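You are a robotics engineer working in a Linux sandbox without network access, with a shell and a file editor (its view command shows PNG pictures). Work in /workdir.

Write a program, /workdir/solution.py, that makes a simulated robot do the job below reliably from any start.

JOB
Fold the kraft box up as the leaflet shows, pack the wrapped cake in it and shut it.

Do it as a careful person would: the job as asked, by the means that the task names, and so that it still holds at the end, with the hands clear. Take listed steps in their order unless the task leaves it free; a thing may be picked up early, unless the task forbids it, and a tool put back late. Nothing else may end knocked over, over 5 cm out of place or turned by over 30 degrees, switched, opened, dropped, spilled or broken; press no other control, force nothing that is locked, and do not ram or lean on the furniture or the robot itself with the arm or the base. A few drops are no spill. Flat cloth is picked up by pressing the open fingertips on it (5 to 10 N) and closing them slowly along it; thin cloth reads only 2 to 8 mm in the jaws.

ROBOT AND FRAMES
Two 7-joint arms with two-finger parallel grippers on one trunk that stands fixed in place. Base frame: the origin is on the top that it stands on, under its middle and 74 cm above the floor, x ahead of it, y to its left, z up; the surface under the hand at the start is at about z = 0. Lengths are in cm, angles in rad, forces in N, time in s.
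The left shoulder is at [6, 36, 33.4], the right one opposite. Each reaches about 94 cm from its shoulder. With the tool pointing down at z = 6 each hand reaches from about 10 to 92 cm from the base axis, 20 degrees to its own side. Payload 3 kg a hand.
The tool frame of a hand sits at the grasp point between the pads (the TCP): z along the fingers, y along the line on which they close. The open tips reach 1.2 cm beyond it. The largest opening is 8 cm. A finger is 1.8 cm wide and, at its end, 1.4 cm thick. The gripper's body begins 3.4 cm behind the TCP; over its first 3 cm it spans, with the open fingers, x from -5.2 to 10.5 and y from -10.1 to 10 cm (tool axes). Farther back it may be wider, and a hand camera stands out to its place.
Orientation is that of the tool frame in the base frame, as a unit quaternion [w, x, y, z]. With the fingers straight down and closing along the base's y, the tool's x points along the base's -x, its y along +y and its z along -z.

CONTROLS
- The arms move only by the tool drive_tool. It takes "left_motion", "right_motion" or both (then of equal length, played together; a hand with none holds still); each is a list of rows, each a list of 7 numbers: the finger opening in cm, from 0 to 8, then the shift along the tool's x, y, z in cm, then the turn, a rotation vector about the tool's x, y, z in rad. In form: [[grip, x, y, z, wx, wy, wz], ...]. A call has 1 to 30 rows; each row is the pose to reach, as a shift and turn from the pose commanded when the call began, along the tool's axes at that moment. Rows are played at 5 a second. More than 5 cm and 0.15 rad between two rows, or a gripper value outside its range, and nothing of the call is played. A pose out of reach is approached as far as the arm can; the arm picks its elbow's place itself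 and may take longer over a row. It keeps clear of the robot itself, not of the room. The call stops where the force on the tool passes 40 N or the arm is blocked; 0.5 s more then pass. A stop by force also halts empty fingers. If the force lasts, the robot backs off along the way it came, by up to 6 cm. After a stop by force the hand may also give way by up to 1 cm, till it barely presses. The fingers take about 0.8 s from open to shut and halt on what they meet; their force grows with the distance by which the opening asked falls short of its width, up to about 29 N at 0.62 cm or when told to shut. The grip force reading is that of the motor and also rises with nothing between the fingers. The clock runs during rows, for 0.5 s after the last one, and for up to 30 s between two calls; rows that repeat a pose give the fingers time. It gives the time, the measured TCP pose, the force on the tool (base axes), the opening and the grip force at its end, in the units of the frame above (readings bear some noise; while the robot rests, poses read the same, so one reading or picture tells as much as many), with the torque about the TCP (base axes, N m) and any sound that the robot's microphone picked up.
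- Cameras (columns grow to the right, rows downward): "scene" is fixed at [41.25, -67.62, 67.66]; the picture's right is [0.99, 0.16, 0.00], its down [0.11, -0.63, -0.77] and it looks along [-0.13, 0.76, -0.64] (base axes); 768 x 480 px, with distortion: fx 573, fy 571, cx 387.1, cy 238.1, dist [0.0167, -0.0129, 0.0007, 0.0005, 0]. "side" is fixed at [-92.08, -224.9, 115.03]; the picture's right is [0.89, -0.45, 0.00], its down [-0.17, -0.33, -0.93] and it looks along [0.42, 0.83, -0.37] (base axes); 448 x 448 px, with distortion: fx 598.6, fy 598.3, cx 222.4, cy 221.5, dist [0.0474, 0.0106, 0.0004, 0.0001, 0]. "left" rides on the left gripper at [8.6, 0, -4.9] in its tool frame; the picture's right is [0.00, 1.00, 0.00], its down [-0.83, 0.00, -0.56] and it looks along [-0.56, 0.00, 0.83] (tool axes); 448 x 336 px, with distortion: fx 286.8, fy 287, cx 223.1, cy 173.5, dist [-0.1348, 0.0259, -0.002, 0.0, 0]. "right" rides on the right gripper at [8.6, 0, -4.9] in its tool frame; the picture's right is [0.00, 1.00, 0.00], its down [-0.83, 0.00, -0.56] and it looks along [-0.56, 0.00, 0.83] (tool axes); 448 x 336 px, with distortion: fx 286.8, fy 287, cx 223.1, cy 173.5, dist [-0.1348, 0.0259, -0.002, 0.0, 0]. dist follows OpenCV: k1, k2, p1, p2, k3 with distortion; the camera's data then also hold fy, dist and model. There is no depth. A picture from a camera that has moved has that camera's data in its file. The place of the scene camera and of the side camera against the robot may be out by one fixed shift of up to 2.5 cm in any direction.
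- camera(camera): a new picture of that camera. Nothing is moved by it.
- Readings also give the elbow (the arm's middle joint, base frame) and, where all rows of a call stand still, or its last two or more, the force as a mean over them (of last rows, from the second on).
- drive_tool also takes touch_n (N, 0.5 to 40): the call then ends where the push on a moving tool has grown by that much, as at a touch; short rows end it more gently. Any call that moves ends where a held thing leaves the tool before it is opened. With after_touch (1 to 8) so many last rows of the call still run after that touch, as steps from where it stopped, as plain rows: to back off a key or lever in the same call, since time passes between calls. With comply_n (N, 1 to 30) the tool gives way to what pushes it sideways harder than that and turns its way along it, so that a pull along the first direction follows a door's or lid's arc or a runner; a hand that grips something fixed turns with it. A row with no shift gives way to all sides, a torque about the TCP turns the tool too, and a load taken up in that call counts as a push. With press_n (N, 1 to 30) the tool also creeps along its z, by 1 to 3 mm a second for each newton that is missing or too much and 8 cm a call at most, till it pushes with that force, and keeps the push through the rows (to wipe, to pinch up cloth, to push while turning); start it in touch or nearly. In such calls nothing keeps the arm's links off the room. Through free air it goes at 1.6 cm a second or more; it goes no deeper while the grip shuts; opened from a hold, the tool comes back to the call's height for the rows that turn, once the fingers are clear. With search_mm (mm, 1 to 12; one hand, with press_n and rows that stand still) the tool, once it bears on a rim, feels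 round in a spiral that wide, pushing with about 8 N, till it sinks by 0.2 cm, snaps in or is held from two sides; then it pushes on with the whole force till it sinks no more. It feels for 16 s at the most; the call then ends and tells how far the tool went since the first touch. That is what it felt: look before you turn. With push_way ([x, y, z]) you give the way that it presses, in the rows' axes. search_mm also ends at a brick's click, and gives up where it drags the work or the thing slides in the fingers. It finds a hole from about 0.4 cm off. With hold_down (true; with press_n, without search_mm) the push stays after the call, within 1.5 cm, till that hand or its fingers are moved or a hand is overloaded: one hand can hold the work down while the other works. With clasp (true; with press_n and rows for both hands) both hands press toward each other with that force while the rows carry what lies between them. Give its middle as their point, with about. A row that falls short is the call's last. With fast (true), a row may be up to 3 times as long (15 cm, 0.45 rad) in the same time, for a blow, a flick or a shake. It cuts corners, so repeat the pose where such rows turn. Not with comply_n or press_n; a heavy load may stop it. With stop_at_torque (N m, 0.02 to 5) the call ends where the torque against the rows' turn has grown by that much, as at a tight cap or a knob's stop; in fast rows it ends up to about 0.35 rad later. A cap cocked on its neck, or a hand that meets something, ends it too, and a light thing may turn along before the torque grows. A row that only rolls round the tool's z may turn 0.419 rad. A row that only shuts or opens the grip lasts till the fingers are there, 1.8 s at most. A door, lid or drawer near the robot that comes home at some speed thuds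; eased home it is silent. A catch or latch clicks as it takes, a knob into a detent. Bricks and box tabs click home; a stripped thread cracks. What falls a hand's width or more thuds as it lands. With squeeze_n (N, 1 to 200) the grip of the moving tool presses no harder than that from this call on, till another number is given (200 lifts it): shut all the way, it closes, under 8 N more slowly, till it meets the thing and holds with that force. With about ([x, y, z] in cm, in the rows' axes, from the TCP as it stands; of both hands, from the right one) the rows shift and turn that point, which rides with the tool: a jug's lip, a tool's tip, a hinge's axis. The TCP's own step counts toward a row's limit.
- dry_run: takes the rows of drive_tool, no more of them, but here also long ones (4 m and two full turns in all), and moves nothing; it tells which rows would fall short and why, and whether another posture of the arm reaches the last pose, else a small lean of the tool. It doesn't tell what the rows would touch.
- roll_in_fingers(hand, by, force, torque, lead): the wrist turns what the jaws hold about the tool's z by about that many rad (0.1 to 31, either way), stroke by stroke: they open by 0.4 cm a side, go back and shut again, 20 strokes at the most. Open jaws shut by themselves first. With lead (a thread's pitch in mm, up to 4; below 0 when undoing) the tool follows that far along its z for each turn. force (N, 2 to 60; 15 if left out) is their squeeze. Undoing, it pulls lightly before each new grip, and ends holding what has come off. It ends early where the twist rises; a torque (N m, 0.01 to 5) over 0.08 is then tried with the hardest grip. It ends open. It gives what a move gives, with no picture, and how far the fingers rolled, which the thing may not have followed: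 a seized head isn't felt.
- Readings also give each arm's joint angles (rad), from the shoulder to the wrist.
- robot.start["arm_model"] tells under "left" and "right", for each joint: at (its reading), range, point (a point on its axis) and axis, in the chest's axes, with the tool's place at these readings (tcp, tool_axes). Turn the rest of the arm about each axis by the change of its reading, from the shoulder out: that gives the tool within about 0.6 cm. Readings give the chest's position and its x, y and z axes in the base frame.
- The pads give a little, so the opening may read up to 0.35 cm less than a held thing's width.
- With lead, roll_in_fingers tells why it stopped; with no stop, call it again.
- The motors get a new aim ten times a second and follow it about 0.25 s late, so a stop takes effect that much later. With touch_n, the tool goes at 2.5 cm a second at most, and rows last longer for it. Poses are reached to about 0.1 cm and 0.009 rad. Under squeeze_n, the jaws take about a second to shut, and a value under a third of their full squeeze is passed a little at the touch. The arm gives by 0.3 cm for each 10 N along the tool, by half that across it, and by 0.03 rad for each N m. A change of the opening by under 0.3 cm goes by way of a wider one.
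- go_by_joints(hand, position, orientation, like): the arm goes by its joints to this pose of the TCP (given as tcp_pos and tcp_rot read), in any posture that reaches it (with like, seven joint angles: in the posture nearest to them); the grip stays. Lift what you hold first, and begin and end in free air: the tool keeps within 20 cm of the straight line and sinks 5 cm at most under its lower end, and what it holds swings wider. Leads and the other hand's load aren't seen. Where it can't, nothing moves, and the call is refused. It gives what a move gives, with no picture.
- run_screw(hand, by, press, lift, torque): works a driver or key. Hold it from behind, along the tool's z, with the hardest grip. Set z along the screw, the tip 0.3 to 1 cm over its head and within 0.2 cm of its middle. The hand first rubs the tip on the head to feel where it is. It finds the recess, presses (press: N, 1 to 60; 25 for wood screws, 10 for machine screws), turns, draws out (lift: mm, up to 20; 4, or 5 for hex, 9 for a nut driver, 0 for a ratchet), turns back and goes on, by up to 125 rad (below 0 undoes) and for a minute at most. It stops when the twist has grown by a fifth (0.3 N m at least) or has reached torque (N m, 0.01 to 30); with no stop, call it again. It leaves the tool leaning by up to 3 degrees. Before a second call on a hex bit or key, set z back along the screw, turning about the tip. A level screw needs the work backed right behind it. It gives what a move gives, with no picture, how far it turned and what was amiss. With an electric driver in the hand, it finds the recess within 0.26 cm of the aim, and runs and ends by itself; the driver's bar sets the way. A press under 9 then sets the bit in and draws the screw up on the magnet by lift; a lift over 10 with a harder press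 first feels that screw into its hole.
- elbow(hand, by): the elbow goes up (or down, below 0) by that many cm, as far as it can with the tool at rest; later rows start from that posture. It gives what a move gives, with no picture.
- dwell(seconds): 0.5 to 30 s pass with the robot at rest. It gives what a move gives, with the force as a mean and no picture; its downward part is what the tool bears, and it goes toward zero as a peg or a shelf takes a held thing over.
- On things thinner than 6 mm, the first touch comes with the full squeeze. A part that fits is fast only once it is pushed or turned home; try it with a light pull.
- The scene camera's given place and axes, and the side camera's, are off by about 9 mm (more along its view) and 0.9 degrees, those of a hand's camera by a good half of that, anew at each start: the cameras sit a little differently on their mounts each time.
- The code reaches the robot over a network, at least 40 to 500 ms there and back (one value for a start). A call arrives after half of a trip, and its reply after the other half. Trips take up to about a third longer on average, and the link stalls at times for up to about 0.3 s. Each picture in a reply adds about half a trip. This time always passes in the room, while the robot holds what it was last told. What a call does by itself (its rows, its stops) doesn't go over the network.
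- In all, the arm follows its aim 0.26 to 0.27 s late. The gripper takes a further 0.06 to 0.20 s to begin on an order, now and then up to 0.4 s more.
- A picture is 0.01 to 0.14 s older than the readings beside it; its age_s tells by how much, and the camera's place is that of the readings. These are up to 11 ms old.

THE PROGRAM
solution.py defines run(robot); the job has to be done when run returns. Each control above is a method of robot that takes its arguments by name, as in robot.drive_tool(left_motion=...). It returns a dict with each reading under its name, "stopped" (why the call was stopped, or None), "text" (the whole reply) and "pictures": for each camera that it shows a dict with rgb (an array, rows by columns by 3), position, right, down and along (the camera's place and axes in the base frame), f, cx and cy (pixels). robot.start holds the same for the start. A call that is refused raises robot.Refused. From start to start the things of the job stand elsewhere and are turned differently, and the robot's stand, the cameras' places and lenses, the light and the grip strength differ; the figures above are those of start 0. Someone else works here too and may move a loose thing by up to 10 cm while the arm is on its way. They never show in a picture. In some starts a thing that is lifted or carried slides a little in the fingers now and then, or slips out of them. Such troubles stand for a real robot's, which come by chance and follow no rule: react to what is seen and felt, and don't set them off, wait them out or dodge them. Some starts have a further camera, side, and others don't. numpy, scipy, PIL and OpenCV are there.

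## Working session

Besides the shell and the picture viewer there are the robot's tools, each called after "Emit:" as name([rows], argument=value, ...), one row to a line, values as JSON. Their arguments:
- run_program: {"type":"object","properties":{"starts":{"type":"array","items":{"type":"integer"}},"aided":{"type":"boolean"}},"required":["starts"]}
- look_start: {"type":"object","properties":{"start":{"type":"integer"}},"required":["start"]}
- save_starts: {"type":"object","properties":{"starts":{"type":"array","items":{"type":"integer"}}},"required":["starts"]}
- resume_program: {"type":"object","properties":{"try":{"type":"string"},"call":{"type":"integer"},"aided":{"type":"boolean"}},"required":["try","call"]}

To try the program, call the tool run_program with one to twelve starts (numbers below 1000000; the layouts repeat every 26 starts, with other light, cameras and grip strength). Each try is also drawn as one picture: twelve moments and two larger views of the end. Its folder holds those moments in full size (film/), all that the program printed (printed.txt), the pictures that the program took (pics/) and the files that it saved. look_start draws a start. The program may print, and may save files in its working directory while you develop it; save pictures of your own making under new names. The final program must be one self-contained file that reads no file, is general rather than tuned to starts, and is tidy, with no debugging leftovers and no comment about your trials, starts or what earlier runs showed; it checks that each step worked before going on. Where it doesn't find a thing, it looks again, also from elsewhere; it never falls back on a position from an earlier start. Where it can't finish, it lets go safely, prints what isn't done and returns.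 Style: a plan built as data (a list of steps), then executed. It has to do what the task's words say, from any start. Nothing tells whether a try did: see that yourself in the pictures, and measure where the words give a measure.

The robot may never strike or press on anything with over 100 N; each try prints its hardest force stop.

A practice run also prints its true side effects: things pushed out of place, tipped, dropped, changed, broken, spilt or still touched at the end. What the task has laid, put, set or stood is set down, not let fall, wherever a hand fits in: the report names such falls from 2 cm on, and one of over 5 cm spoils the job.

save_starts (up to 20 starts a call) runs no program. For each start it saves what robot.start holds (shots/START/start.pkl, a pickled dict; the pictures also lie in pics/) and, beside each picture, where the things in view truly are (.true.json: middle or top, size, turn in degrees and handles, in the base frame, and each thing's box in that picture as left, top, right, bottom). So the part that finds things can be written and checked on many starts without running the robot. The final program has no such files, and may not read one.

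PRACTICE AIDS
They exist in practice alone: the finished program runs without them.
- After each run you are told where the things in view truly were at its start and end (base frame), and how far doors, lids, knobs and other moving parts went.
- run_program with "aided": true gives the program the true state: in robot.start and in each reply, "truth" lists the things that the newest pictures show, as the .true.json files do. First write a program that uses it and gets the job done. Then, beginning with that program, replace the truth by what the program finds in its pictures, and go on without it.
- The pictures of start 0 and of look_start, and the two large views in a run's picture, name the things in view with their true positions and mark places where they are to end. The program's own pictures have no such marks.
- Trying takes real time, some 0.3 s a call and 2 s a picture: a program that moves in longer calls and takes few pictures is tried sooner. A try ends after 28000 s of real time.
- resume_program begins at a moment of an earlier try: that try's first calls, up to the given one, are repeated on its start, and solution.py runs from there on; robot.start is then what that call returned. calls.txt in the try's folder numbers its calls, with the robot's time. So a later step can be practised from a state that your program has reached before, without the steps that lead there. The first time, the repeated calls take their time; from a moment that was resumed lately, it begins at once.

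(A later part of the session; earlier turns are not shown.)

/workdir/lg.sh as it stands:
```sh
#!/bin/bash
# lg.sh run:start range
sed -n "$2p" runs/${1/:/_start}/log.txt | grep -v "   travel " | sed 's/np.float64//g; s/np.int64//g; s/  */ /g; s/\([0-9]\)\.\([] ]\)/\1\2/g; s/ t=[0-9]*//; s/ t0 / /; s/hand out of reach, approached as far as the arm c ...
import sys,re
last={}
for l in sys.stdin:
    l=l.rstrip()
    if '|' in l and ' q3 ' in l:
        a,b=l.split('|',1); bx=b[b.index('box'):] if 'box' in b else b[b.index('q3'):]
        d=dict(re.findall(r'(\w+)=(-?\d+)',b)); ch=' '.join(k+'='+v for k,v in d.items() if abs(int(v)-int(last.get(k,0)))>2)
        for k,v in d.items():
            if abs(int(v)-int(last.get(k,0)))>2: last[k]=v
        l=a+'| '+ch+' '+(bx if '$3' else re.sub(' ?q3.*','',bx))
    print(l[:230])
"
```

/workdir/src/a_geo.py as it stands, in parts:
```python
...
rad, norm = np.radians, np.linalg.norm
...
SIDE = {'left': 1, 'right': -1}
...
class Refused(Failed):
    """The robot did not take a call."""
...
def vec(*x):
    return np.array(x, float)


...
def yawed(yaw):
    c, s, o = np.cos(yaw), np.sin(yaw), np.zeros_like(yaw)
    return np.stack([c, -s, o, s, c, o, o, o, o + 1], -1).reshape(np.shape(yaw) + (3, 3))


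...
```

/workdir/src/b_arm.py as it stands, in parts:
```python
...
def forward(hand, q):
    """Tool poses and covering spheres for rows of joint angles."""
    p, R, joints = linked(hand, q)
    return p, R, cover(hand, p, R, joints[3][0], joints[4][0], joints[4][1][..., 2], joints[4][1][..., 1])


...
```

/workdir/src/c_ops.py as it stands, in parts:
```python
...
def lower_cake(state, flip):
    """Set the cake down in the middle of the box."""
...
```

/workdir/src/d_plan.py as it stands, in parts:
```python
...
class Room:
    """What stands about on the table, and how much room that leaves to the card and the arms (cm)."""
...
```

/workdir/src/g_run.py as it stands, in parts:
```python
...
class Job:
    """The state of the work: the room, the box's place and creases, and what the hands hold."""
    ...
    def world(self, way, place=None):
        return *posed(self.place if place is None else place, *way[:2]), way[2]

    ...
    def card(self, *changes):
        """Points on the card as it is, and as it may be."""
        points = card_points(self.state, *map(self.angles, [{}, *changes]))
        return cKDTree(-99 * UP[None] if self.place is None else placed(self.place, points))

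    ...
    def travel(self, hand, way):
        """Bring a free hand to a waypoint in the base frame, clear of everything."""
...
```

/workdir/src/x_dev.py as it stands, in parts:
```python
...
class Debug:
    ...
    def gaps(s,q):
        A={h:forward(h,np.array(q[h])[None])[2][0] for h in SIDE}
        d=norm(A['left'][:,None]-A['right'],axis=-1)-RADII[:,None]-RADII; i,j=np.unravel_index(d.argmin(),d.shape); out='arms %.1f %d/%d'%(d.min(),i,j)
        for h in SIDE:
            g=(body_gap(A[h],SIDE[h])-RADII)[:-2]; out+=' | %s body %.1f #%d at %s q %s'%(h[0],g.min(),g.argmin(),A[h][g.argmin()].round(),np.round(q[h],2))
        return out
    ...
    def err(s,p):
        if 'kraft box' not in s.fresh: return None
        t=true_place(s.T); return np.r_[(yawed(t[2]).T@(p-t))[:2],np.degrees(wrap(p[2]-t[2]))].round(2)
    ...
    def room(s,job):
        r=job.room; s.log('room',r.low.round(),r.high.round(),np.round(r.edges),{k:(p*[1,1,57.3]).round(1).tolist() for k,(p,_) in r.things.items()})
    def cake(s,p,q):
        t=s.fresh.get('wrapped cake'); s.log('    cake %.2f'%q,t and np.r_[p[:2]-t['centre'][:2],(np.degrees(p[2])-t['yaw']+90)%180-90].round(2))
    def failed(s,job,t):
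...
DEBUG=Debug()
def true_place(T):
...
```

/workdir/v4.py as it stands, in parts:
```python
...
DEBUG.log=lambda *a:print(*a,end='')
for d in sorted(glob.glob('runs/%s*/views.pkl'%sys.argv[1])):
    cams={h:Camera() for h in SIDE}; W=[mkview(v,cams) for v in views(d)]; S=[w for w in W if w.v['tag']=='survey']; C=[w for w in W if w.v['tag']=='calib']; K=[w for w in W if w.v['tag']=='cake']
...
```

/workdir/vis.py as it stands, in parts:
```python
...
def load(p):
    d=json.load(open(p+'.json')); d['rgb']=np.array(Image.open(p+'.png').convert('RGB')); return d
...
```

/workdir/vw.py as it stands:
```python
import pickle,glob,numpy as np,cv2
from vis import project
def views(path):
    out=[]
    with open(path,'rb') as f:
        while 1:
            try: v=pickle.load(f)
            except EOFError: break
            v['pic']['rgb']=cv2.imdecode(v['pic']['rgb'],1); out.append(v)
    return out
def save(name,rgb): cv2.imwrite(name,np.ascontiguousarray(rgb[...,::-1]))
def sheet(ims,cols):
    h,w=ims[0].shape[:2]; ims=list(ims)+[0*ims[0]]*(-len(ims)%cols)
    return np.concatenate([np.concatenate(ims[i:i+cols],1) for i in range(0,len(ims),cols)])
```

```bash
cd /workdir; cat > /tmp/q1.py <<'E'
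import pickle,sys
from vb import *
f=open(glob.glob('runs/%s*/views.pkl'%sys.argv[1].replace(':','_start'))[0],'rb')
while True:
    try: v=pickle.load(f)
    except EOFError: break
    if v['n']<int(sys.argv[2]): continue
    T=v['T']; fr=v['fresh']
    if 'wrapped cake' in fr and 'kraft box' in fr:
        b=true_place(T); c=T['wrapped cake']; d=yawed(b[2]).T@(vec(*c['centre'])-b*[1,1,0])
        print(v['n'],v['tag'],'box',(b*[1,1,57.3]).round(1),'cake in box',d.round(2),'yaw',round((c['yaw']-np.degrees(b[2]))%180,1),c.get('tilt'))
E
cat vb.py | head -40; PYTHONPATH=. python3 /tmp/q1.py 067:34 440; cp runs/067_start34/film.png /tmp/f.png
```

```text
import sys,time,glob,warnings
from vw import *
warnings.simplefilter('ignore')
exec(''.join(open(f).read() for f in sorted(glob.glob('src/[a-x]_*.py'))).replace('def run(robot)','def _run(robot)'))
np.set_printoptions(suppress=True,precision=2,linewidth=170)
def mkview(v,cams):
    L=v['last']; arms={h:forward(h,np.array(L[h+'_joint angles'])[None])[2][0] for h in SIDE}
    fs=[finger_spheres(vec(*L[h+'_tcp_pos']),Rotation.from_quat(np.roll(L[h+'_tcp_rot'],-1)).as_matrix(),L[h+'_gripper_width']) for h in SIDE]
    w=View(cams[v['hand']],v['pic'],np.concatenate([blockers(arms,v['hand']),*fs])); w.v=v; return w
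def undist(w):
    p=w.v['pic']; lens=np.array([[w.f,0,p['cx']],[0,p['fy'],p['cy']],[0,0,1]]); ideal=np.array([[w.f,0,MIDDLE[0]],[0,w.f,MIDDLE[1]],[0,0,1]])
    im=cv2.remap(p['rgb'],*cv2.initUndistortRectifyMap(lens,vec(*p['dist']),None,ideal,CANVAS,cv2.CV_32FC1),cv2.INTER_LINEAR)
    m=np.isnan(w.warmth); im[m]=im[m]*[.6,.6,1]; return im
def draw(w,polys,col=(0,0,255),im=None,k=1):
    im=cv2.resize(undist(w),None,fx=k,fy=k,interpolation=cv2.INTER_CUBIC) if im is None else im
    for c in polys: cv2.polylines(im,[np.int32(np.clip((w.pixels(around(c,1))+.5)*k-.5,-1e4,1e4)*8)],True,col,1,cv2.LINE_AA,3)
    return im
def tplace(v):
    DEBUG.fresh=v['fresh']; return true_place(v['T'])
def pl(t): return vec(t['centre'][0],t['centre'][1],rad(t['yaw']))
D=vec(1,1,180/np.pi)Traceback (most recent call last):
  File "/tmp/q1.py", line 2, in <module>
    from vb import *
  File "/workdir/vb.py", line 2, in <module>
    from vw import *
  File "/workdir/vw.py", line 1, in <module>
    import pickle,glob,numpy as np,cv2
ModuleNotFoundError: No module named 'cv2'
```

```bash
cd /workdir; cp /tmp/q1.py q1.py; python3 q1.py 067:34 440
```

```text
440 find box [  26.2    8.8 -127. ] cake in box [-37.49 -50.29   2.7 ] yaw 10.0 0
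444 find box [  26.1    8.7 -127. ] cake in box [-37.63 -50.27   2.7 ] yaw 10.0 0
448 cake box [  26.1    8.7 -127. ] cake in box [-37.63 -50.27   2.7 ] yaw 10.0 0
450 cake glance box [  26.1    8.7 -127. ] cake in box [-37.63 -50.27   2.7 ] yaw 10.0 0
462 find box [  26.1    8.7 -127. ] cake in box [-0.06 -0.42  2.5 ] yaw 90.0 0
464 cake box [  26.1    8.7 -127. ] cake in box [-0.06 -0.42  2.5 ] yaw 90.0 0
469 glance box [  26.1    8.7 -127. ] cake in box [-0.06 -0.42  2.5 ] yaw 90.0 0
480 find box [  26.1    8.8 -118. ] cake in box [-0.08 -0.49  2.5 ] yaw 91.0 0
483 glance box [  26.1    8.8 -118. ] cake in box [-0.08 -0.49  2.5 ] yaw 91.0 0
490 find box [  26.1    8.9 -117. ] cake in box [-0.08 -0.94  2.5 ] yaw 89.0 0
495 glance box [  26.2    8.8 -117. ] cake in box [-0.13 -1.07  2.5 ] yaw 89.0 0
502 find box [  26.1    8.7 -117. ] cake in box [-0.26 -1.03  2.5 ] yaw 90.0 0
506 find box [  26.1    8.9 -117. ] cake in box [-0.26 -1.03  2.5 ] yaw 89.0 0
511 glance box [  26.1    8.9 -117. ] cake in box [-0.26 -1.03  2.5 ] yaw 89.0 0
517 find box [  25.8    9.3 -117. ] cake in box [-0.13 -1.07  2.5 ] yaw 90.0 0
520 glance box [  25.8    9.3 -117. ] cake in box [-0.13 -1.07  2.5 ] yaw 90.0 0
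526 find box [  25.8    9.3 -117. ] cake in box [-0.21 -1.57  2.5 ] yaw 91.0 0
531 glance box [  25.8    9.3 -117. ] cake in box [-0.21 -1.57  2.5 ] yaw 91.0 0
537 find box [  25.8    9.3 -117. ] cake in box [-0.3  -1.61  2.5 ] yaw 90.0 0
542 glance box [  25.8    9.3 -117. ] cake in box [-0.3  -1.61  2.5 ] yaw 90.0 0
548 find box [  25.6    9.5 -117. ] cake in box [-0.25 -1.92  2.5 ] yaw 91.0 0
551 glance box [  25.6    9.5 -117. ] cake in box [-0.25 -1.92  2.5 ] yaw 91.0 0
557 find box [  25.6    9.6 -117. ] cake in box [ 0.37 -2.05  2.5 ] yaw 91.0 0
560 glance box [  25.6    9.6 -117. ] cake in box [ 0.37 -2.05  2.5 ] yaw 91.0 0
```

```bash
cd /workdir; sed -n 325,400p runs/067_start64/log.txt | sed 's/np.float64//g; s/  */ /g; s/ q3 .*//' | cut -c1-250
```

```text
 fits find 5.94/0.75 *5.95/0.75 sd 0.66 err [-0.07 0.09 -0.04] T+7 lw+16
 travel left 0 [[15.8, 3.8, 16.4, 24.0, 9.3], [17.4, 5.0, 23.6, 31.4, 9.3]]
 fits find *9.72/0.85 sd 0.23 err [-0.07 -0.08 -0.1 ] lw+16
 room here 2.7
 travel left 0 [[17.3, 5.0, 23.6, 31.3, 9.3], [16.8, 6.7, 32.7, 34.7, 29.2]]
 travel right 0 [[21.9, 17.1, 8.7, 21.4, 29.2], [16.8, 6.7, 40.2, 34.7, 40.8]]
 travel left 0 [[16.8, 6.7, 32.8, 34.8, 40.8], [12.5, 8.2, 32.2, 20.1, 42.4]]
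 tray 0.72 [17.9 58.7 15.8]
 cake 0.90 [-0.2 0.25 -0.38]
shift cake left (0, -1, 18, 0) [15. -2.5 75.62664852]
 travel left 0 [[12.5, 8.4, 32.2, 20.1, 42.4], [11.4, 5.1, 32.3, 9.9, 53.8]]
 cake 0.63 [-0.27 0.21 -0.02]
430 cake l [-13.9 -43.6 4.5] F [-0. -0. 0.] g=5.59 | F=85 lfe=90 li=91 lo=90 lt=88 box [-0.1 -0.1 -0.1] t0 t=950
 travel left 2 [[10.1, 0.2, 28.8, 1.4, 55.7], [1.9, 12.2, -2.7, 1.5, 22.2]]
 ?? arms 24.1 19/30 | l body 1.9 #12 at [10. -1. 10.] q [ 2.1 0.35 -0.76 2.71 -0.84 0.07 -1.17] | r body 16.8 #28 at [-12. -28. 60.] q [-0.43 -0.89 0. 2.75 0. 1.28 -0.44]
 travel left 0 [[3.3, 5.8, 5.3, 10.2, 21.6], [16.8, 6.7, 32.7, 34.7, 40.8]]
 travel right 0 [[16.8, 6.7, 40.2, 34.7, 40.8], [4.4, 5.5, 3.5, 9.9, 26.2]]
 cake 0.85 [-0.05 -0.1 0.32]
445 cake r [17.5 10.1 4.2] F [1. 0. 0.] g=5.58 | B=88 F=85 lbe=90 lw=-16 lt=88 L=-72 rbe=90 rfe=90 ri=92 rw=-6 ro=90 rt=87 T=54 box [ 5.2 5. 22.2] t41 t=986
 travel right 1 [[2.5, 16.8, -1.9, 2.3, 27.6], [7.2, 19.7, 2.8, 9.0, 16.1]]
 refused go_by_joints it found no way there; nothing moved
 travel right 1 [[29.1, 10.2, 32.6, 45.8, 19.6], [7.2, 19.7, 2.8, 9.0, 16.1]]
 refused go_by_joints it found no way there; nothing moved
 travel right 1 [[29.1, 10.2, 32.6, 45.8, 19.6], [7.2, 19.7, 2.8, 9.0, 16.1]]
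 refused go_by_joints it found no way there; nothing moved
FAILED the robot refuses the way for an arm
 travel right 0 [[29.1, 10.2, 32.6, 45.8, 19.5], [2.5, 16.3, -2.3, 2.8, 27.4]]
 ?? arms 29.3 30/19 | l body 16.8 #28 at [-12. 28. 60.] q [-0.43 -0.89 -0. 2.75 0. 1.28 -0.44] | r body 3.0 #22 at [ 5. -9. 25.] q [ 1.28 0.21 0.01 2.86 -0.02 0.07 -1.55]
 travel right 0 [[4.4, 5.5, 3.1, 9.9, 26.8], [21.7, 17.2, 8.7, 21.4, 29.3]]
 fits find 4.02/0.02 *4.71/0.30 sd 0.90 err [ 1.38 2.41 18.82] L-20 lw+16
 travel right 0 [[21.8, 17.0, 8.8, 21.5, 29.2], [13.0, 22.2, 13.7, 21.4, 8.9]]
 fits find *8.30/0.06 7.94/0.19 sd 0.98 err [ 4.8 4.52 24. ] lw+16 L-14
 travel left 1 [[16.8, 6.7, 32.7, 34.7, 9.1], [22.5, 6.6, 37.8, 45.5, 2.8]]
 fits find 4.85/0.11 *5.19/0.38 sd 0.25 err [ 0.25 1.89 -0.36] lw+16
 travel right 0 [[13.2, 22.2, 13.7, 21.4, 2.7], [23.0, 10.6, 20.9, 32.8, 24.4]]
 fits find 1.83/0.09 *3.40/0.37 sd 0.57 err [ 0.11 3.6 -2.43] L-15 lw+16 F-10
FAILED the box was not seen clearly
 travel right 0 [[23.0, 10.6, 20.9, 32.8, 24.5], [21.7, 17.2, 8.7, 21.4, 14.3]]
 fits find 4.04/0.00 *4.51/0.27 sd 0.91 err [ 1.34 2.42 18.49] L-18 lw+16
 travel left 0 [[22.5, 6.7, 37.8, 45.5, 14.2], [17.4, 6.8, 23.7, 31.4, 2.7]]
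 fits find 5.91/0.06 *6.57/0.28 sd 0.43 err [-0.24 2.42 -4.06] L-14 lw+16
 travel left 0 [[17.4, 6.8, 23.7, 31.4, 2.7], [22.7, 4.1, 29.0, 36.7, 10.9]]
 fits find 2.97/0.13 *4.64/0.48 sd 0.18 err [0.14 1.7 0.18] L-8 lw+16
 travel right 0 [[21.7, 17.0, 8.7, 21.4, 10.9], [23.0, 10.6, 20.9, 32.8, 18.7]]
 fits find 2.68/0.14 *3.41/0.29 sd 0.42 err [ 1.14 3.51 14.13] lbe-13
FAILED the box was not seen clearly
 travel right 0 [[23.0, 10.6, 20.9, 32.8, 18.7], [21.7, 17.2, 8.7, 21.4, 11.0]]
 fits find 3.68/0.02 *4.75/0.29 sd 0.95 err [ 1.32 2.35 18.17] L-19 lw+16
 travel left 0 [[22.7, 4.1, 29.0, 36.7, 11.0], [19.2, 13.5, 13.7, 21.4, 4.0]]
 fits find *8.34/0.08 7.07/0.13 sd 0.58 err [ 4.26 3.93 22.59] L-14
 travel left 0 [[19.3, 13.5, 13.8, 21.5, 3.9], [21.1, 7.4, 28.9, 36.7, 8.4]]
 fits find 5.11/0.12 *5.69/0.28 sd 0.42 err [0.04 2.6 0.02] L-12 lw+16
 travel right 0 [[21.7, 17.0, 8.7, 21.4, 8.5], [23.0, 10.6, 20.9, 32.8, 20.7]]
 fits find 2.04/0.09 *4.25/0.41 sd 0.45 err [ 0.09 2.76 -2.16] T+9 L-22 lw+15
FAILED the box was not seen clearly
 travel right 0 [[23.0, 10.7, 20.9, 32.8, 20.7], [21.7, 17.2, 8.7, 21.4, 8.5]]
 fits find 3.27/0.02 *4.46/0.27 sd 0.89 err [ 1.38 2.52 18.42] L-17 lw+16
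 travel left 0 [[21.1, 7.4, 28.9, 36.7, 8.5], [17.4, 6.8, 23.7, 31.4, 2.7]]
 fits find 5.83/0.05 *6.59/0.28 sd 0.46 err [-0.29 2.24 -4.27] L-13 lw+16
 travel left 0 [[17.4, 6.8, 23.7, 31.4, 2.8], [22.7, 4.1, 29.0, 36.7, 11.0]]
 fits find 2.87/0.13 *4.62/0.48 sd 0.17 err [0.13 1.68 0.16] L-9 lw+16
 travel right 0 [[21.7, 17.0, 8.7, 21.4, 11.0], [23.0, 10.6, 20.9, 32.8, 18.6]]
 fits find 2.69/0.15 *3.78/0.35 sd 0.44 err [ 1.03 3.29 12.48] lfe-14 lbe-12
FAILED the box was not seen clearly
 travel right 0 [[23.0, 10.6, 20.9, 32.8, 18.6], [21.7, 17.2, 8.7, 21.4, 11.0]]
 fits find 3.91/0.02 *4.48/0.25 sd 1.08 err [ 1.28 2.57 18.27] L-18 lw+16
 travel left 0 [[22.7, 4.1, 29.0, 36.7, 11.0], [19.2, 13.5, 13.7, 21.4, 4.0]]
 fits find *8.33/0.07 7.60/0.17 sd 0.73 err [ 4.32 4.1 22.88] L-15
 travel left 0 [[19.2, 13.5, 13.7, 21.4, 4.0], [21.1, 7.4, 28.9, 36.7, 8.5]]
 fits find 5.12/0.11 *5.84/0.26 sd 0.43 err [ 0.18 2.44 -0.02] L-14 lw+16
 travel right 0 [[21.7, 17.1, 8.6, 21.3, 8.5], [23.0, 10.6, 20.9, 32.8, 20.7]]
 fits find 1.91/0.10 *4.27/0.40 sd 0.46 err [ 0.08 2.79 -2.21] T+7 L-23 lw+15
FAILED the box was not seen clearly
GAVE UP 
 ALL B=88 F=85 lbe=90 lfe=90 li=91 lw=-16 lo=90 lt=88 L=-72 rbe=90 rfe=90 ri=92 rw=-6 ro=90 rt=87 T=54 cpu 129 t 1075 calls 494
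```

```bash
cd /workdir; cat > q2.py <<'E'
import pickle
from vb import *
C=pickle.load(open('runs/067_start64/ck.pkl','rb')); M=pickle.load(open('runs/067_start64/motions.pkl','rb'))
n=max(C); print(sorted(C)[-4:]); d,cams,clicks,aim,room,step,mid=pickle.loads(C[n]); print(mid)
Q=[m for m in M if m[0]<=n][-1][1][-1]
class R:
    def __init__(s): s.aim=aim; s.q={h:np.array(Q[h]) for h in SIDE}; s.n=0
    def reading(s,h,k): return s.q[h]
    def spheres(s,h): return forward(h,s.q[h][None])[2][0]
    def jump(s,h,q):
        s.n+=1
        P=forward(h,np.linspace(s.q[h],q,9))[0]
        print(s.n,s.q[h],'->',q,P[0],P[-1],'dev %.1f'%norm(P-np.linspace(P[0],P[-1],9),axis=1).max(),job.gaps(h,job.card(),q[None]).round(1))
        if s.n>NOK: raise Refused()
        s.q[h]=q
    def go(s,*a): pass
import sys; NOK=int(sys.argv[1])
job=Job.__new__(Job); job.__dict__.update(d); job.room=Room(); job.room.__dict__.update(room); job.rig=R()
j=lower_cake(job.state,*mid[0])
DEBUG.log=print
try: job.travel('right',job.world(j['moves'][0][1]['work'][0]))
except Failed as e: print(e)
E
python3 q2.py 2; sed -n 444,456p runs/067_start64/calls.txt; sed -n 52,57p runs/067_start72/log.txt | cut -c1-200
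```

```text
[410, 411, 415, 446]
((1,), 'right', 0)
   travel right 1 [[2.5, 16.8, -1.9, 2.3, 27.6], [7.2, 19.7, 2.8, 9.0, 16.1]]
1 [ 1.2   0.08  0.08  2.89 -0.06  0.17 -1.51] -> [ 1.08 -0.22 -0.3   2.3  -0.33 -0.27 -1.66] [15.33 -2.99  7.15] [46.44  9.41 57.16] dev 9.7 [[28.9 10.1 32.9 46.1 19.6]]
2 [ 1.08 -0.22 -0.3   2.3  -0.33 -0.27 -1.66] -> [1.19 0.28 0.   2.26 0.   0.6  0.7 ] [46.44  9.41 57.16] [26.17 14.11 13.85] dev 6.4 [[ 7.2 19.7  2.8  9.  16.1]]
444 982.8 s drive_tool
445 985.6 s drive_tool
446 987.1 s drive_tool
447 991.4 s go_by_joints
448 994.1 s dwell
449 998.1 s go_by_joints
450 999.5 s drive_tool
451 1002.5 s drive_tool
452 1003.9 s drive_tool
453 1005.1 s drive_tool
454 1007.0 s go_by_joints
455 1007.3 s camera
456 1010.6 s go_by_joints
   refused go_by_joints it found no way there; nothing moved
   travel left 1 [[12.4, 8.9, 19.4, 18.1, 44.0], [1.8, 14.9, 6.9, 7.3, 34.6]]
   refused go_by_joints it found no way there; nothing moved
FAILED the robot refuses the way for an arm
   travel left 0 [[16.3, 11.3, 21.7, 21.8, 34.6], [17.5, 8.5, 38.7, 39.1, 26.9]]
    fits find *5.43/0.94 5.38/0.94 sd 0.16 err [ 0.08 -0.08 -0.05] 
```

```bash
cd /workdir; python3 q2.py 1; sed -n 44,52p runs/067_start72/log.txt | cut -c1-200; grep -c "refused" runs/06[67]*/log.txt | grep -v ":0"; grep -h "refused" runs/06[0-7]*/log.txt | sort | uniq -c
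```

```text
[410, 411, 415, 446]
((1,), 'right', 0)
   travel right 1 [[2.5, 16.8, -1.9, 2.3, 27.6], [7.2, 19.7, 2.8, 9.0, 16.1]]
1 [ 1.2   0.08  0.08  2.89 -0.06  0.17 -1.51] -> [ 1.08 -0.22 -0.3   2.3  -0.33 -0.27 -1.66] [15.33 -2.99  7.15] [46.44  9.41 57.16] dev 9.7 [[28.9 10.1 32.9 46.1 19.6]]
2 [ 1.08 -0.22 -0.3   2.3  -0.33 -0.27 -1.66] -> [1.19 0.28 0.   2.26 0.   0.6  0.7 ] [46.44  9.41 57.16] [26.17 14.11 13.85] dev 6.4 [[ 7.2 19.7  2.8  9.  16.1]]
   travel right 1 [[28.9, 10.1, 32.9, 46.1, 19.6], [7.2, 19.7, 2.8, 9.0, 16.1]]
3 [ 1.08 -0.22 -0.3   2.3  -0.33 -0.27 -1.66] -> [ 1.17  0.23 -0.    2.23  0.    0.68  0.68] [46.44  9.41 57.16] [27.32 14.46 16.91] dev 6.0 [[ 6.7 19.5  4.8 12.1 14.3]]
   travel right 1 [[28.9, 10.1, 32.9, 46.1, 19.6], [7.2, 19.7, 2.8, 9.0, 16.1]]
4 [ 1.08 -0.22 -0.3   2.3  -0.33 -0.27 -1.66] -> [1.17 0.18 0.   2.31 0.   0.65 0.68] [46.44  9.41 57.16] [26.38 12.31 16.75] dev 6.1 [[ 7.5 18.9  4.9 11.9 16.2]]
the robot refuses the way for an arm
    fits find 1.77/0.08 *5.00/0.95 sd 0.17 err [ 0.1  -0.02 -0.04] 
   room here -0.1
== right ('front', -1, 1, (-30, 40, -1, 3.5)) spare 0.9 []
   room here 0.9
   travel right 0 [[15.3, 11.0, 38.2, 38.8, 19.8], [16.8, 6.7, 45.1, 34.7, 40.8]]
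   travel left 0 [[16.8, 6.7, 35.9, 34.6, 40.9], [1.8, 14.9, 6.9, 7.3, 34.6]]
   refused go_by_joints it found no way there; nothing moved
   travel left 1 [[15.7, 7.7, 22.6, 21.9, 42.5], [1.8, 14.9, 6.9, 7.3, 34.6]]
   refused go_by_joints it found no way there; nothing moved
runs/066_start61/log.txt:3
runs/066_start72/log.txt:3
runs/067_start34/log.txt:3
runs/067_start64/log.txt:3
runs/067_start72/log.txt:3
     33    jump refused it found no way there; nothing moved
     15    refused go_by_joints it found no way there; nothing moved
```

```bash
cd /workdir; ./lg.sh 067:39 108,128 | cut -c1-200; echo; ./lg.sh 067:61 186,200 | cut -c1-200; echo; ./lg.sh 067:61 500,530 | cut -c1-200; echo; grep -n "^CK\|^==" runs/067_start44/log.txt | cut -c1-60 | awk '{print $1,$2,$3}' | tr '\n' ';' | cut -c1-1500
```

```text
 fits glance *7.77/0.89 sd 0.34 err [ 0.11 0.2 -0.33]
157 take1 l [ 4.3 27.7 4.9] F [2 1 3] g=0.21 | F=55 T=63 box [ 0.1 0 -0.3]
162 take3 l [ 4.2 27.1 4.8] F [-1 -1 4] g=0.20 | T=67 box [ 0.2 0.1 -0.1]
162 slid l [ 4.2 27.1 4.8] F [-1 -1 4] g=0.20 |  box [ 0.2 0.1 -0.1]
 fits find *7.14/0.95 sd 0.20 err [ 0.03 -0.01 -0.2 ]
 room here 2.5
 mend 2.9 bow 0.2 [ 0.39 -0.04 -0.35 -0.01 0.14 0.03 -0.1 ]
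 fits glance *4.46/0.93 sd 0.22 err [-0.02 -0.28 -0.09]
169 enter r [ 3.4 -14 12.1] F [1 0 0] g=0.00 |  box [-0 -0.3 -0.1]
 !! stopped in row 5 (right hand): the force on the tool passed its limit at 40 N (the readings are from after the stop); the commanded pose is now the measured one
 ?? arms 25.2 2/12 | l body 8.5 #15 at [26 36 14] q [-0.38 0.17 0.37 2.82 0.45 0.69 -0.53] | r body 8.8 #22 at [18 -6 26] q [ 0.97 0.22 -0.03 2.78 0.31 0.11 -0.92]
FAILED a hand was stopped on its way
 fits find *4.33/0.97 3.74/0.66 3.57/0.55 3.41/0.46 sd 0.26 err [ 0.09 -0.08 0 ]
CK 176 raise_walls {'tuck': 64, 'front': 54}
== right ((1, 25, -1), -3.5, 1) spare 2.0 [(('left', ('tuck', 1, 25, -1)), array([27., 8., -1]))]

 fits glance *5.17/0.53 sd 0.71 err [-0.04 0.67 2.39] L-7 B+10
 fits find 6.42/0.66 *6.42/0.67 sd 0.23 err [0.02 0.08 1.68] B+7
241 enter r [-12.3 -7.7 13.4] F [-0 -1 0] g=6.47 | B=74 F=89 lbe=76 lfe=-11 lw=-6 lo=4 L=-74 rfe=81 T=68 box [0 0.1 1.7] t4
242 go r [-12.4 -7.5 5.4] F [ 0 -0 -0] g=4.98 |  box [0 0.1 1.7] t4
244 pinch r [-12.4 -7.5 5.4] F [ 1 0 -1] g=0.21 | lfe=-17 box [-0 0.4 1.7] t4
 !! stopped in row 21 (right hand): the force on the tool passed its limit at 43 N (the readings are from after the stop); the commanded pose is now the measured one
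 ?? arms 13.9 2/3 | l body 8.4 #15 at [24 45 22] q [-0.19 -0.2 -0.34 2.87 0.36 0.9 -0.37] | r body 4.7 #22 at [19 15 26] q [ 1.43 0.6 -0.28 2.04 0.31 0.53 -1.48]
FAILED a hand was stopped on its way
 fits find 3.47/0.30 3.45/0.30 *5.62/0.93 5.55/0.91 sd 0.22 err [-0.01 -0.1 -0.12]
CK 251 turn_ear {'tuck': 55, 'front': 86, ('front ear', 1): 81, ('front ear', -1): -8, 'back': 65, 'lid': -77, ('back ear', -1): 81}
== right ((0, 0, -1), 'front', -1, -1) spare 1.5 [(('left', ('tuck', 0, 0, -1)), array([44., 28., 27]))]

 fits find *3.55/0.93 3.06/0.78 3.09/0.79 sd 0.33 err [0.05 0.02 0.18]
CK 626 shut_lid {'tuck': 55, 'front': 90, ('front ear', 1): 90, ('front ear', -1): 90, 'back': 87, 'lid': -86, ('back ear', -1): 90, ('back ear', 1): 90, ('outer', -1): 90, ('top', -1): 90, ('inner', 
== right (1,) spare 2.6 [(('right', ('tuck', -1, 25, -1)), array([ 40., 12., -194])), (('right', ('front', 0, 0, -1)), array([ 40., 16., -194]))]
 tray 0.81 [ 21.7 -27.5 -88.5]
 cake 0.50 [-25.05 -60.76 -74.86]
 fits find *7.31/0.88 sd 0.24 err [0.02 0.53 0.21]
 fits glance *7.35/0.94 sd 0.28 err [0.13 0.09 0.49]
 !! stopped in row 2 (right hand): the force on the tool passed its limit at 40 N (the readings are from after the stop); the commanded pose is now the measured one
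 ?? arms 18.4 2/19 | l body 16.8 #28 at [-11 28 60] q [-0.43 -0.88 -0 2.74 0 1.28 -0.44] | r body 11.5 #22 at [30 15 27] q [ 0.99 0.69 -0 1.81 -0 0.66 -1.9 ]
FAILED a hand was stopped on its way
 fits find *6.87/0.95 sd 0.16 err [-0.14 0.28 0.14]
CK 645 shut_lid {'tuck': 56, 'front': 89, ('front ear', 1): 90, ('front ear', -1): 90, 'back': 86, 'lid': -85, ('back ear', -1): 90, ('back ear', 1): 90, ('outer', -1): 90, ('top', -1): 90, ('inner', 
== right (1,) spare 2.6 [(('right', ('front', 0, 0, 1)), array([ 40., 16., -194]))]
 tray 0.80 [ 21.3 -26.9 -89.3]
 cake 0.23 [-25.65 -60.83 23.39]
 fits glance *7.39/0.83 sd 0.35 err [-0.05 -0.32 0.21]
653 take1 r [ 0 -5.9 5 ] F [1 0 0] g=0.18 | B=84 F=90 lbe=90 lfe=90 li=92 lo=90 lt=88 L=-83 rbe=90 rfe=90 ri=91 ro=90 rt=88 box [-0.1 -0.2 0.2]
657 take3 r [-0 -6.1 5.2] F [-0 -0 -3] g=0.18 |  box [-0 0.1 0.2] t1
658 slid r [-0.1 -6.1 5.3] F [ 0 0 -2] g=0.18 |  box [0 0.1 0.1] t1
 fits find *7.60/0.93 sd 0.26 err [-0.02 0.06 0.46]
 room here 2.6

68:CK 54 lift_flap;69:== left ('tuck',;139:CK 96 lift_flap;140:== right ('front',;232:CK 154 raise_walls;233:== right ((1,;296:CK 191 turn_ear;297:== right ((1,;334:CK 211 turn_ear;335:== right ((1,;375:CK 233 turn_ear;376:== right ((-1,;435:CK 270 turn_ear;436:== right ((-1,;478:CK 294 roll_side;479:== left ((0,;523:== left ((0,;533:== left ((0,;543:== left ((0,;553:== left ((0,;563:== left ((0,;575:== left ((0,;585:== left ((0,;670:CK 391 roll_side;671:== right ((1,;779:CK 455 lower_cake;780:== left (1,);847:CK 496 fold_wing;848:== left ((1,;918:CK 542 fold_wing;925:CK 546 fold_wing;926:== left ((-1,;992:CK 590 shut_lid;993:== right (1,);
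```

```bash
cd /workdir; cat > q3.py <<'E'
import pickle,sys
from vb import *
run=glob.glob('runs/%s*'%sys.argv[1].replace(':','_start'))[0]; n=int(sys.argv[2])
C=pickle.load(open(run+'/ck.pkl','rb')); M=pickle.load(open(run+'/motions.pkl','rb'))
d=pickle.loads(C[max(k for k in C if k<n)])[0]; place=d['place']
for m in M:
    if n-1<=m[0]<=n:
        for h in SIDE:
            if h+'_motion' in m[2]:
                for Q in m[1]:
                    p,R,_=forward(h,np.array([Q[h]])); Z=yawed(place[2]).T
                    print(m[0],h,'p',Z@(p[0]-place*[1,1,0]),'z',Z@R[0][:,2],'x',Z@R[0][:,0],len(m[2][h+'_motion']),m[3])
E
python3 q3.py 067:39 170; python3 q3.py 067:61 245; sed -n 905,930p runs/067_start44/log.txt | sed 's/np.float64//g; s/  */ /g; s/ q3 .*//' | cut -c1-200; ./lg.sh 067:44 478,600 | grep "==\|room here"
```

```text
170 right p [  3.39 -13.93  12.13] z [-0.    0.05 -1.  ] x [ 0.   -1.   -0.05] 13 {}
170 right p [  3.5  -10.85   5.32] z [-0.    0.05 -1.  ] x [-0.   -1.   -0.05] 13 {}
244 right p [-12.37  -7.41   5.47] z [-0.    0.03 -1.  ] x [0.96 0.27 0.01] 1 {'squeeze_n': 10}
244 right p [-12.34  -7.4    5.49] z [-0.    0.03 -1.  ] x [0.96 0.27 0.01] 1 {'squeeze_n': 10}
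245 right p [-12.34  -7.4    5.49] z [-0.    0.03 -1.  ] x [0.96 0.27 0.01] 27 {}
245 right p [-9.59 -0.65  5.49] z [ 0.01  0.   -1.  ] x [ 0.22 -0.98 -0.  ] 27 {}
 !! head pan, tilt: [-0.035, 1.246]
 fits glance *7.24/0.88 sd 0.24 err [-0.14 0.03 -0.3 ] lw+12
536 enter l [-18. 10.3 11.6] F [-0. 1. 0.] g=0.03 | B=84 lbe=90 lfe=90 li=93 lw=-12 lo=90 lt=87 L=-79 rbe=90 rw=-6 rt=88 T=63 box [-0.1 0. -0.3] t0 t=1016
 !! head pan, tilt: [-0.035, 1.246]
537 go l [-5.1 10.6 10. ] F [-0. -1. 0.] g=0.03 | B=84 lbe=90 lfe=90 li=93 lw=160 lo=90 lt=87 L=-79 rbe=90 ri=91 rw=-6 rt=88 T=63 box [-0.3 0.1 -1.3] t0 t=1021
 !! head pan, tilt: [-0.035, 1.246]
538 wait l [-5.1 10.6 10. ] F [-0. 1. 2.] g=0.03 | B=84 lbe=90 lfe=90 li=93 lw=160 lo=90 lt=87 L=-79 rbe=90 ri=91 rw=-6 rt=88 T=63 box [-0.3 0.1 -1.3] t0 t=1026
 !! head pan, tilt: [-0.035, 1.246]
539 go l [-11.8 10.1 19.1] F [ 0. -1. -0.] g=0.03 | B=84 lbe=90 lfe=90 li=93 lw=93 lo=90 lt=87 L=-79 rbe=90 ri=91 rw=-6 rt=88 T=62 box [-0.3 0.1 -1.3] t0 t=1028
 travel left 0 [[11.8, 12.1, 10.1, 17.7, 5.4], [18.5, 13.0, 23.5, 32.1, 8.4]]
 !! head pan, tilt: [-0.035, 1.246]
 !! head pan, tilt: [-0.035, 1.246]
 fits find *4.52/0.94 4.31/0.84 4.26/0.85 sd 0.22 err [ 0.03 0.13 -0.06] 
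CK 542 fold_wing {'tuck': 60, 'front': 87, ('front ear', 1): 90, ('front ear', -1): 90, 'back': 85, 'lid': -87, ('back ear', -1): 90, ('back ear', 1): 90, ('outer', -1): 90, ('top', -1): 90, ('inner',
FAILED there is no place with room for it
 !! head pan, tilt: [-0.035, 1.246]
 !! head pan, tilt: [-0.035, 1.246]
 travel left 0 [[18.3, 13.2, 23.2, 32.1, 7.4], [13.4, 17.9, 16.6, 24.3, 3.5]]
 !! head pan, tilt: [-0.035, 1.246]
 fits find *7.34/0.89 sd 0.18 err [0.11 0.21 0.34] 
CK 546 fold_wing {'tuck': 59, 'front': 87, ('front ear', 1): 90, ('front ear', -1): 90, 'back': 86, 'lid': -86, ('back ear', -1): 90, ('back ear', 1): 90, ('outer', -1): 90, ('top', -1): 90, ('inner',
== left ((-1, 25, -1), 1, -1) spare 0.5 [(('right', ('front', 0, 0, -1)), array([ 36., -2., 907.])), (('right', ('tuck', -1, 25, -1)), array([ 36., -2., 907.]))]
 travel right 2 [[0.3, 19.6, 2.8, 14.7, 3.5], [17.2, 15.4, 15.7, 26.0, 5.9]]
 !! head pan, tilt: [-0.035, 1.246]
 !! head pan, tilt: [-0.035, 1.246]
 !! head pan, tilt: [-0.035, 1.246]
== left ((0, 0, 1), -1, -1) spare 2.5 [(('left', ('tuck', -1, 25, 1)), array([ 19., 5., 217])), (('right', ('tuck', 0, 0, 1)), array([ 21., 3., 587]))]
 room here -14.9
== left ((0, 0, 1), -1, -1) spare 1.6 [(('right', ('tuck', 0, 0, 1)), array([ 22., 4., 587]))]
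 room here -14.2
== left ((0, 0, 1), -1, -1) spare 2.4 [(('right', ('tuck', 0, 0, 1)), array([ 21., 3., 587]))]
 room here -14.9
== left ((0, 0, 1), -1, -1) spare 1.6 [(('right', ('tuck', 0, 0, 1)), array([ 22., 5., 587]))]
 room here -3.8
== left ((0, 0, 1), -1, -1) spare 2.4 [(('right', ('tuck', 0, 0, 1)), array([ 21., 4., 587]))]
 room here -14.9
== left ((0, 0, 1), -1, -1) spare 1.5 [(('right', ('tuck', 0, 0, 1)), array([ 22., 5., 587]))]
 room here -14.6
== left ((0, 0, 1), -1, -1) spare 2.4 [(('right', ('tuck', 0, 0, 1)), array([ 21., 4., 587]))]
 room here -15.0
== left ((0, 0, 1), -1, -1) spare 1.5 [(('right', ('tuck', 0, 0, 1)), array([ 22., 5., 587]))]
 room here -0.4
```

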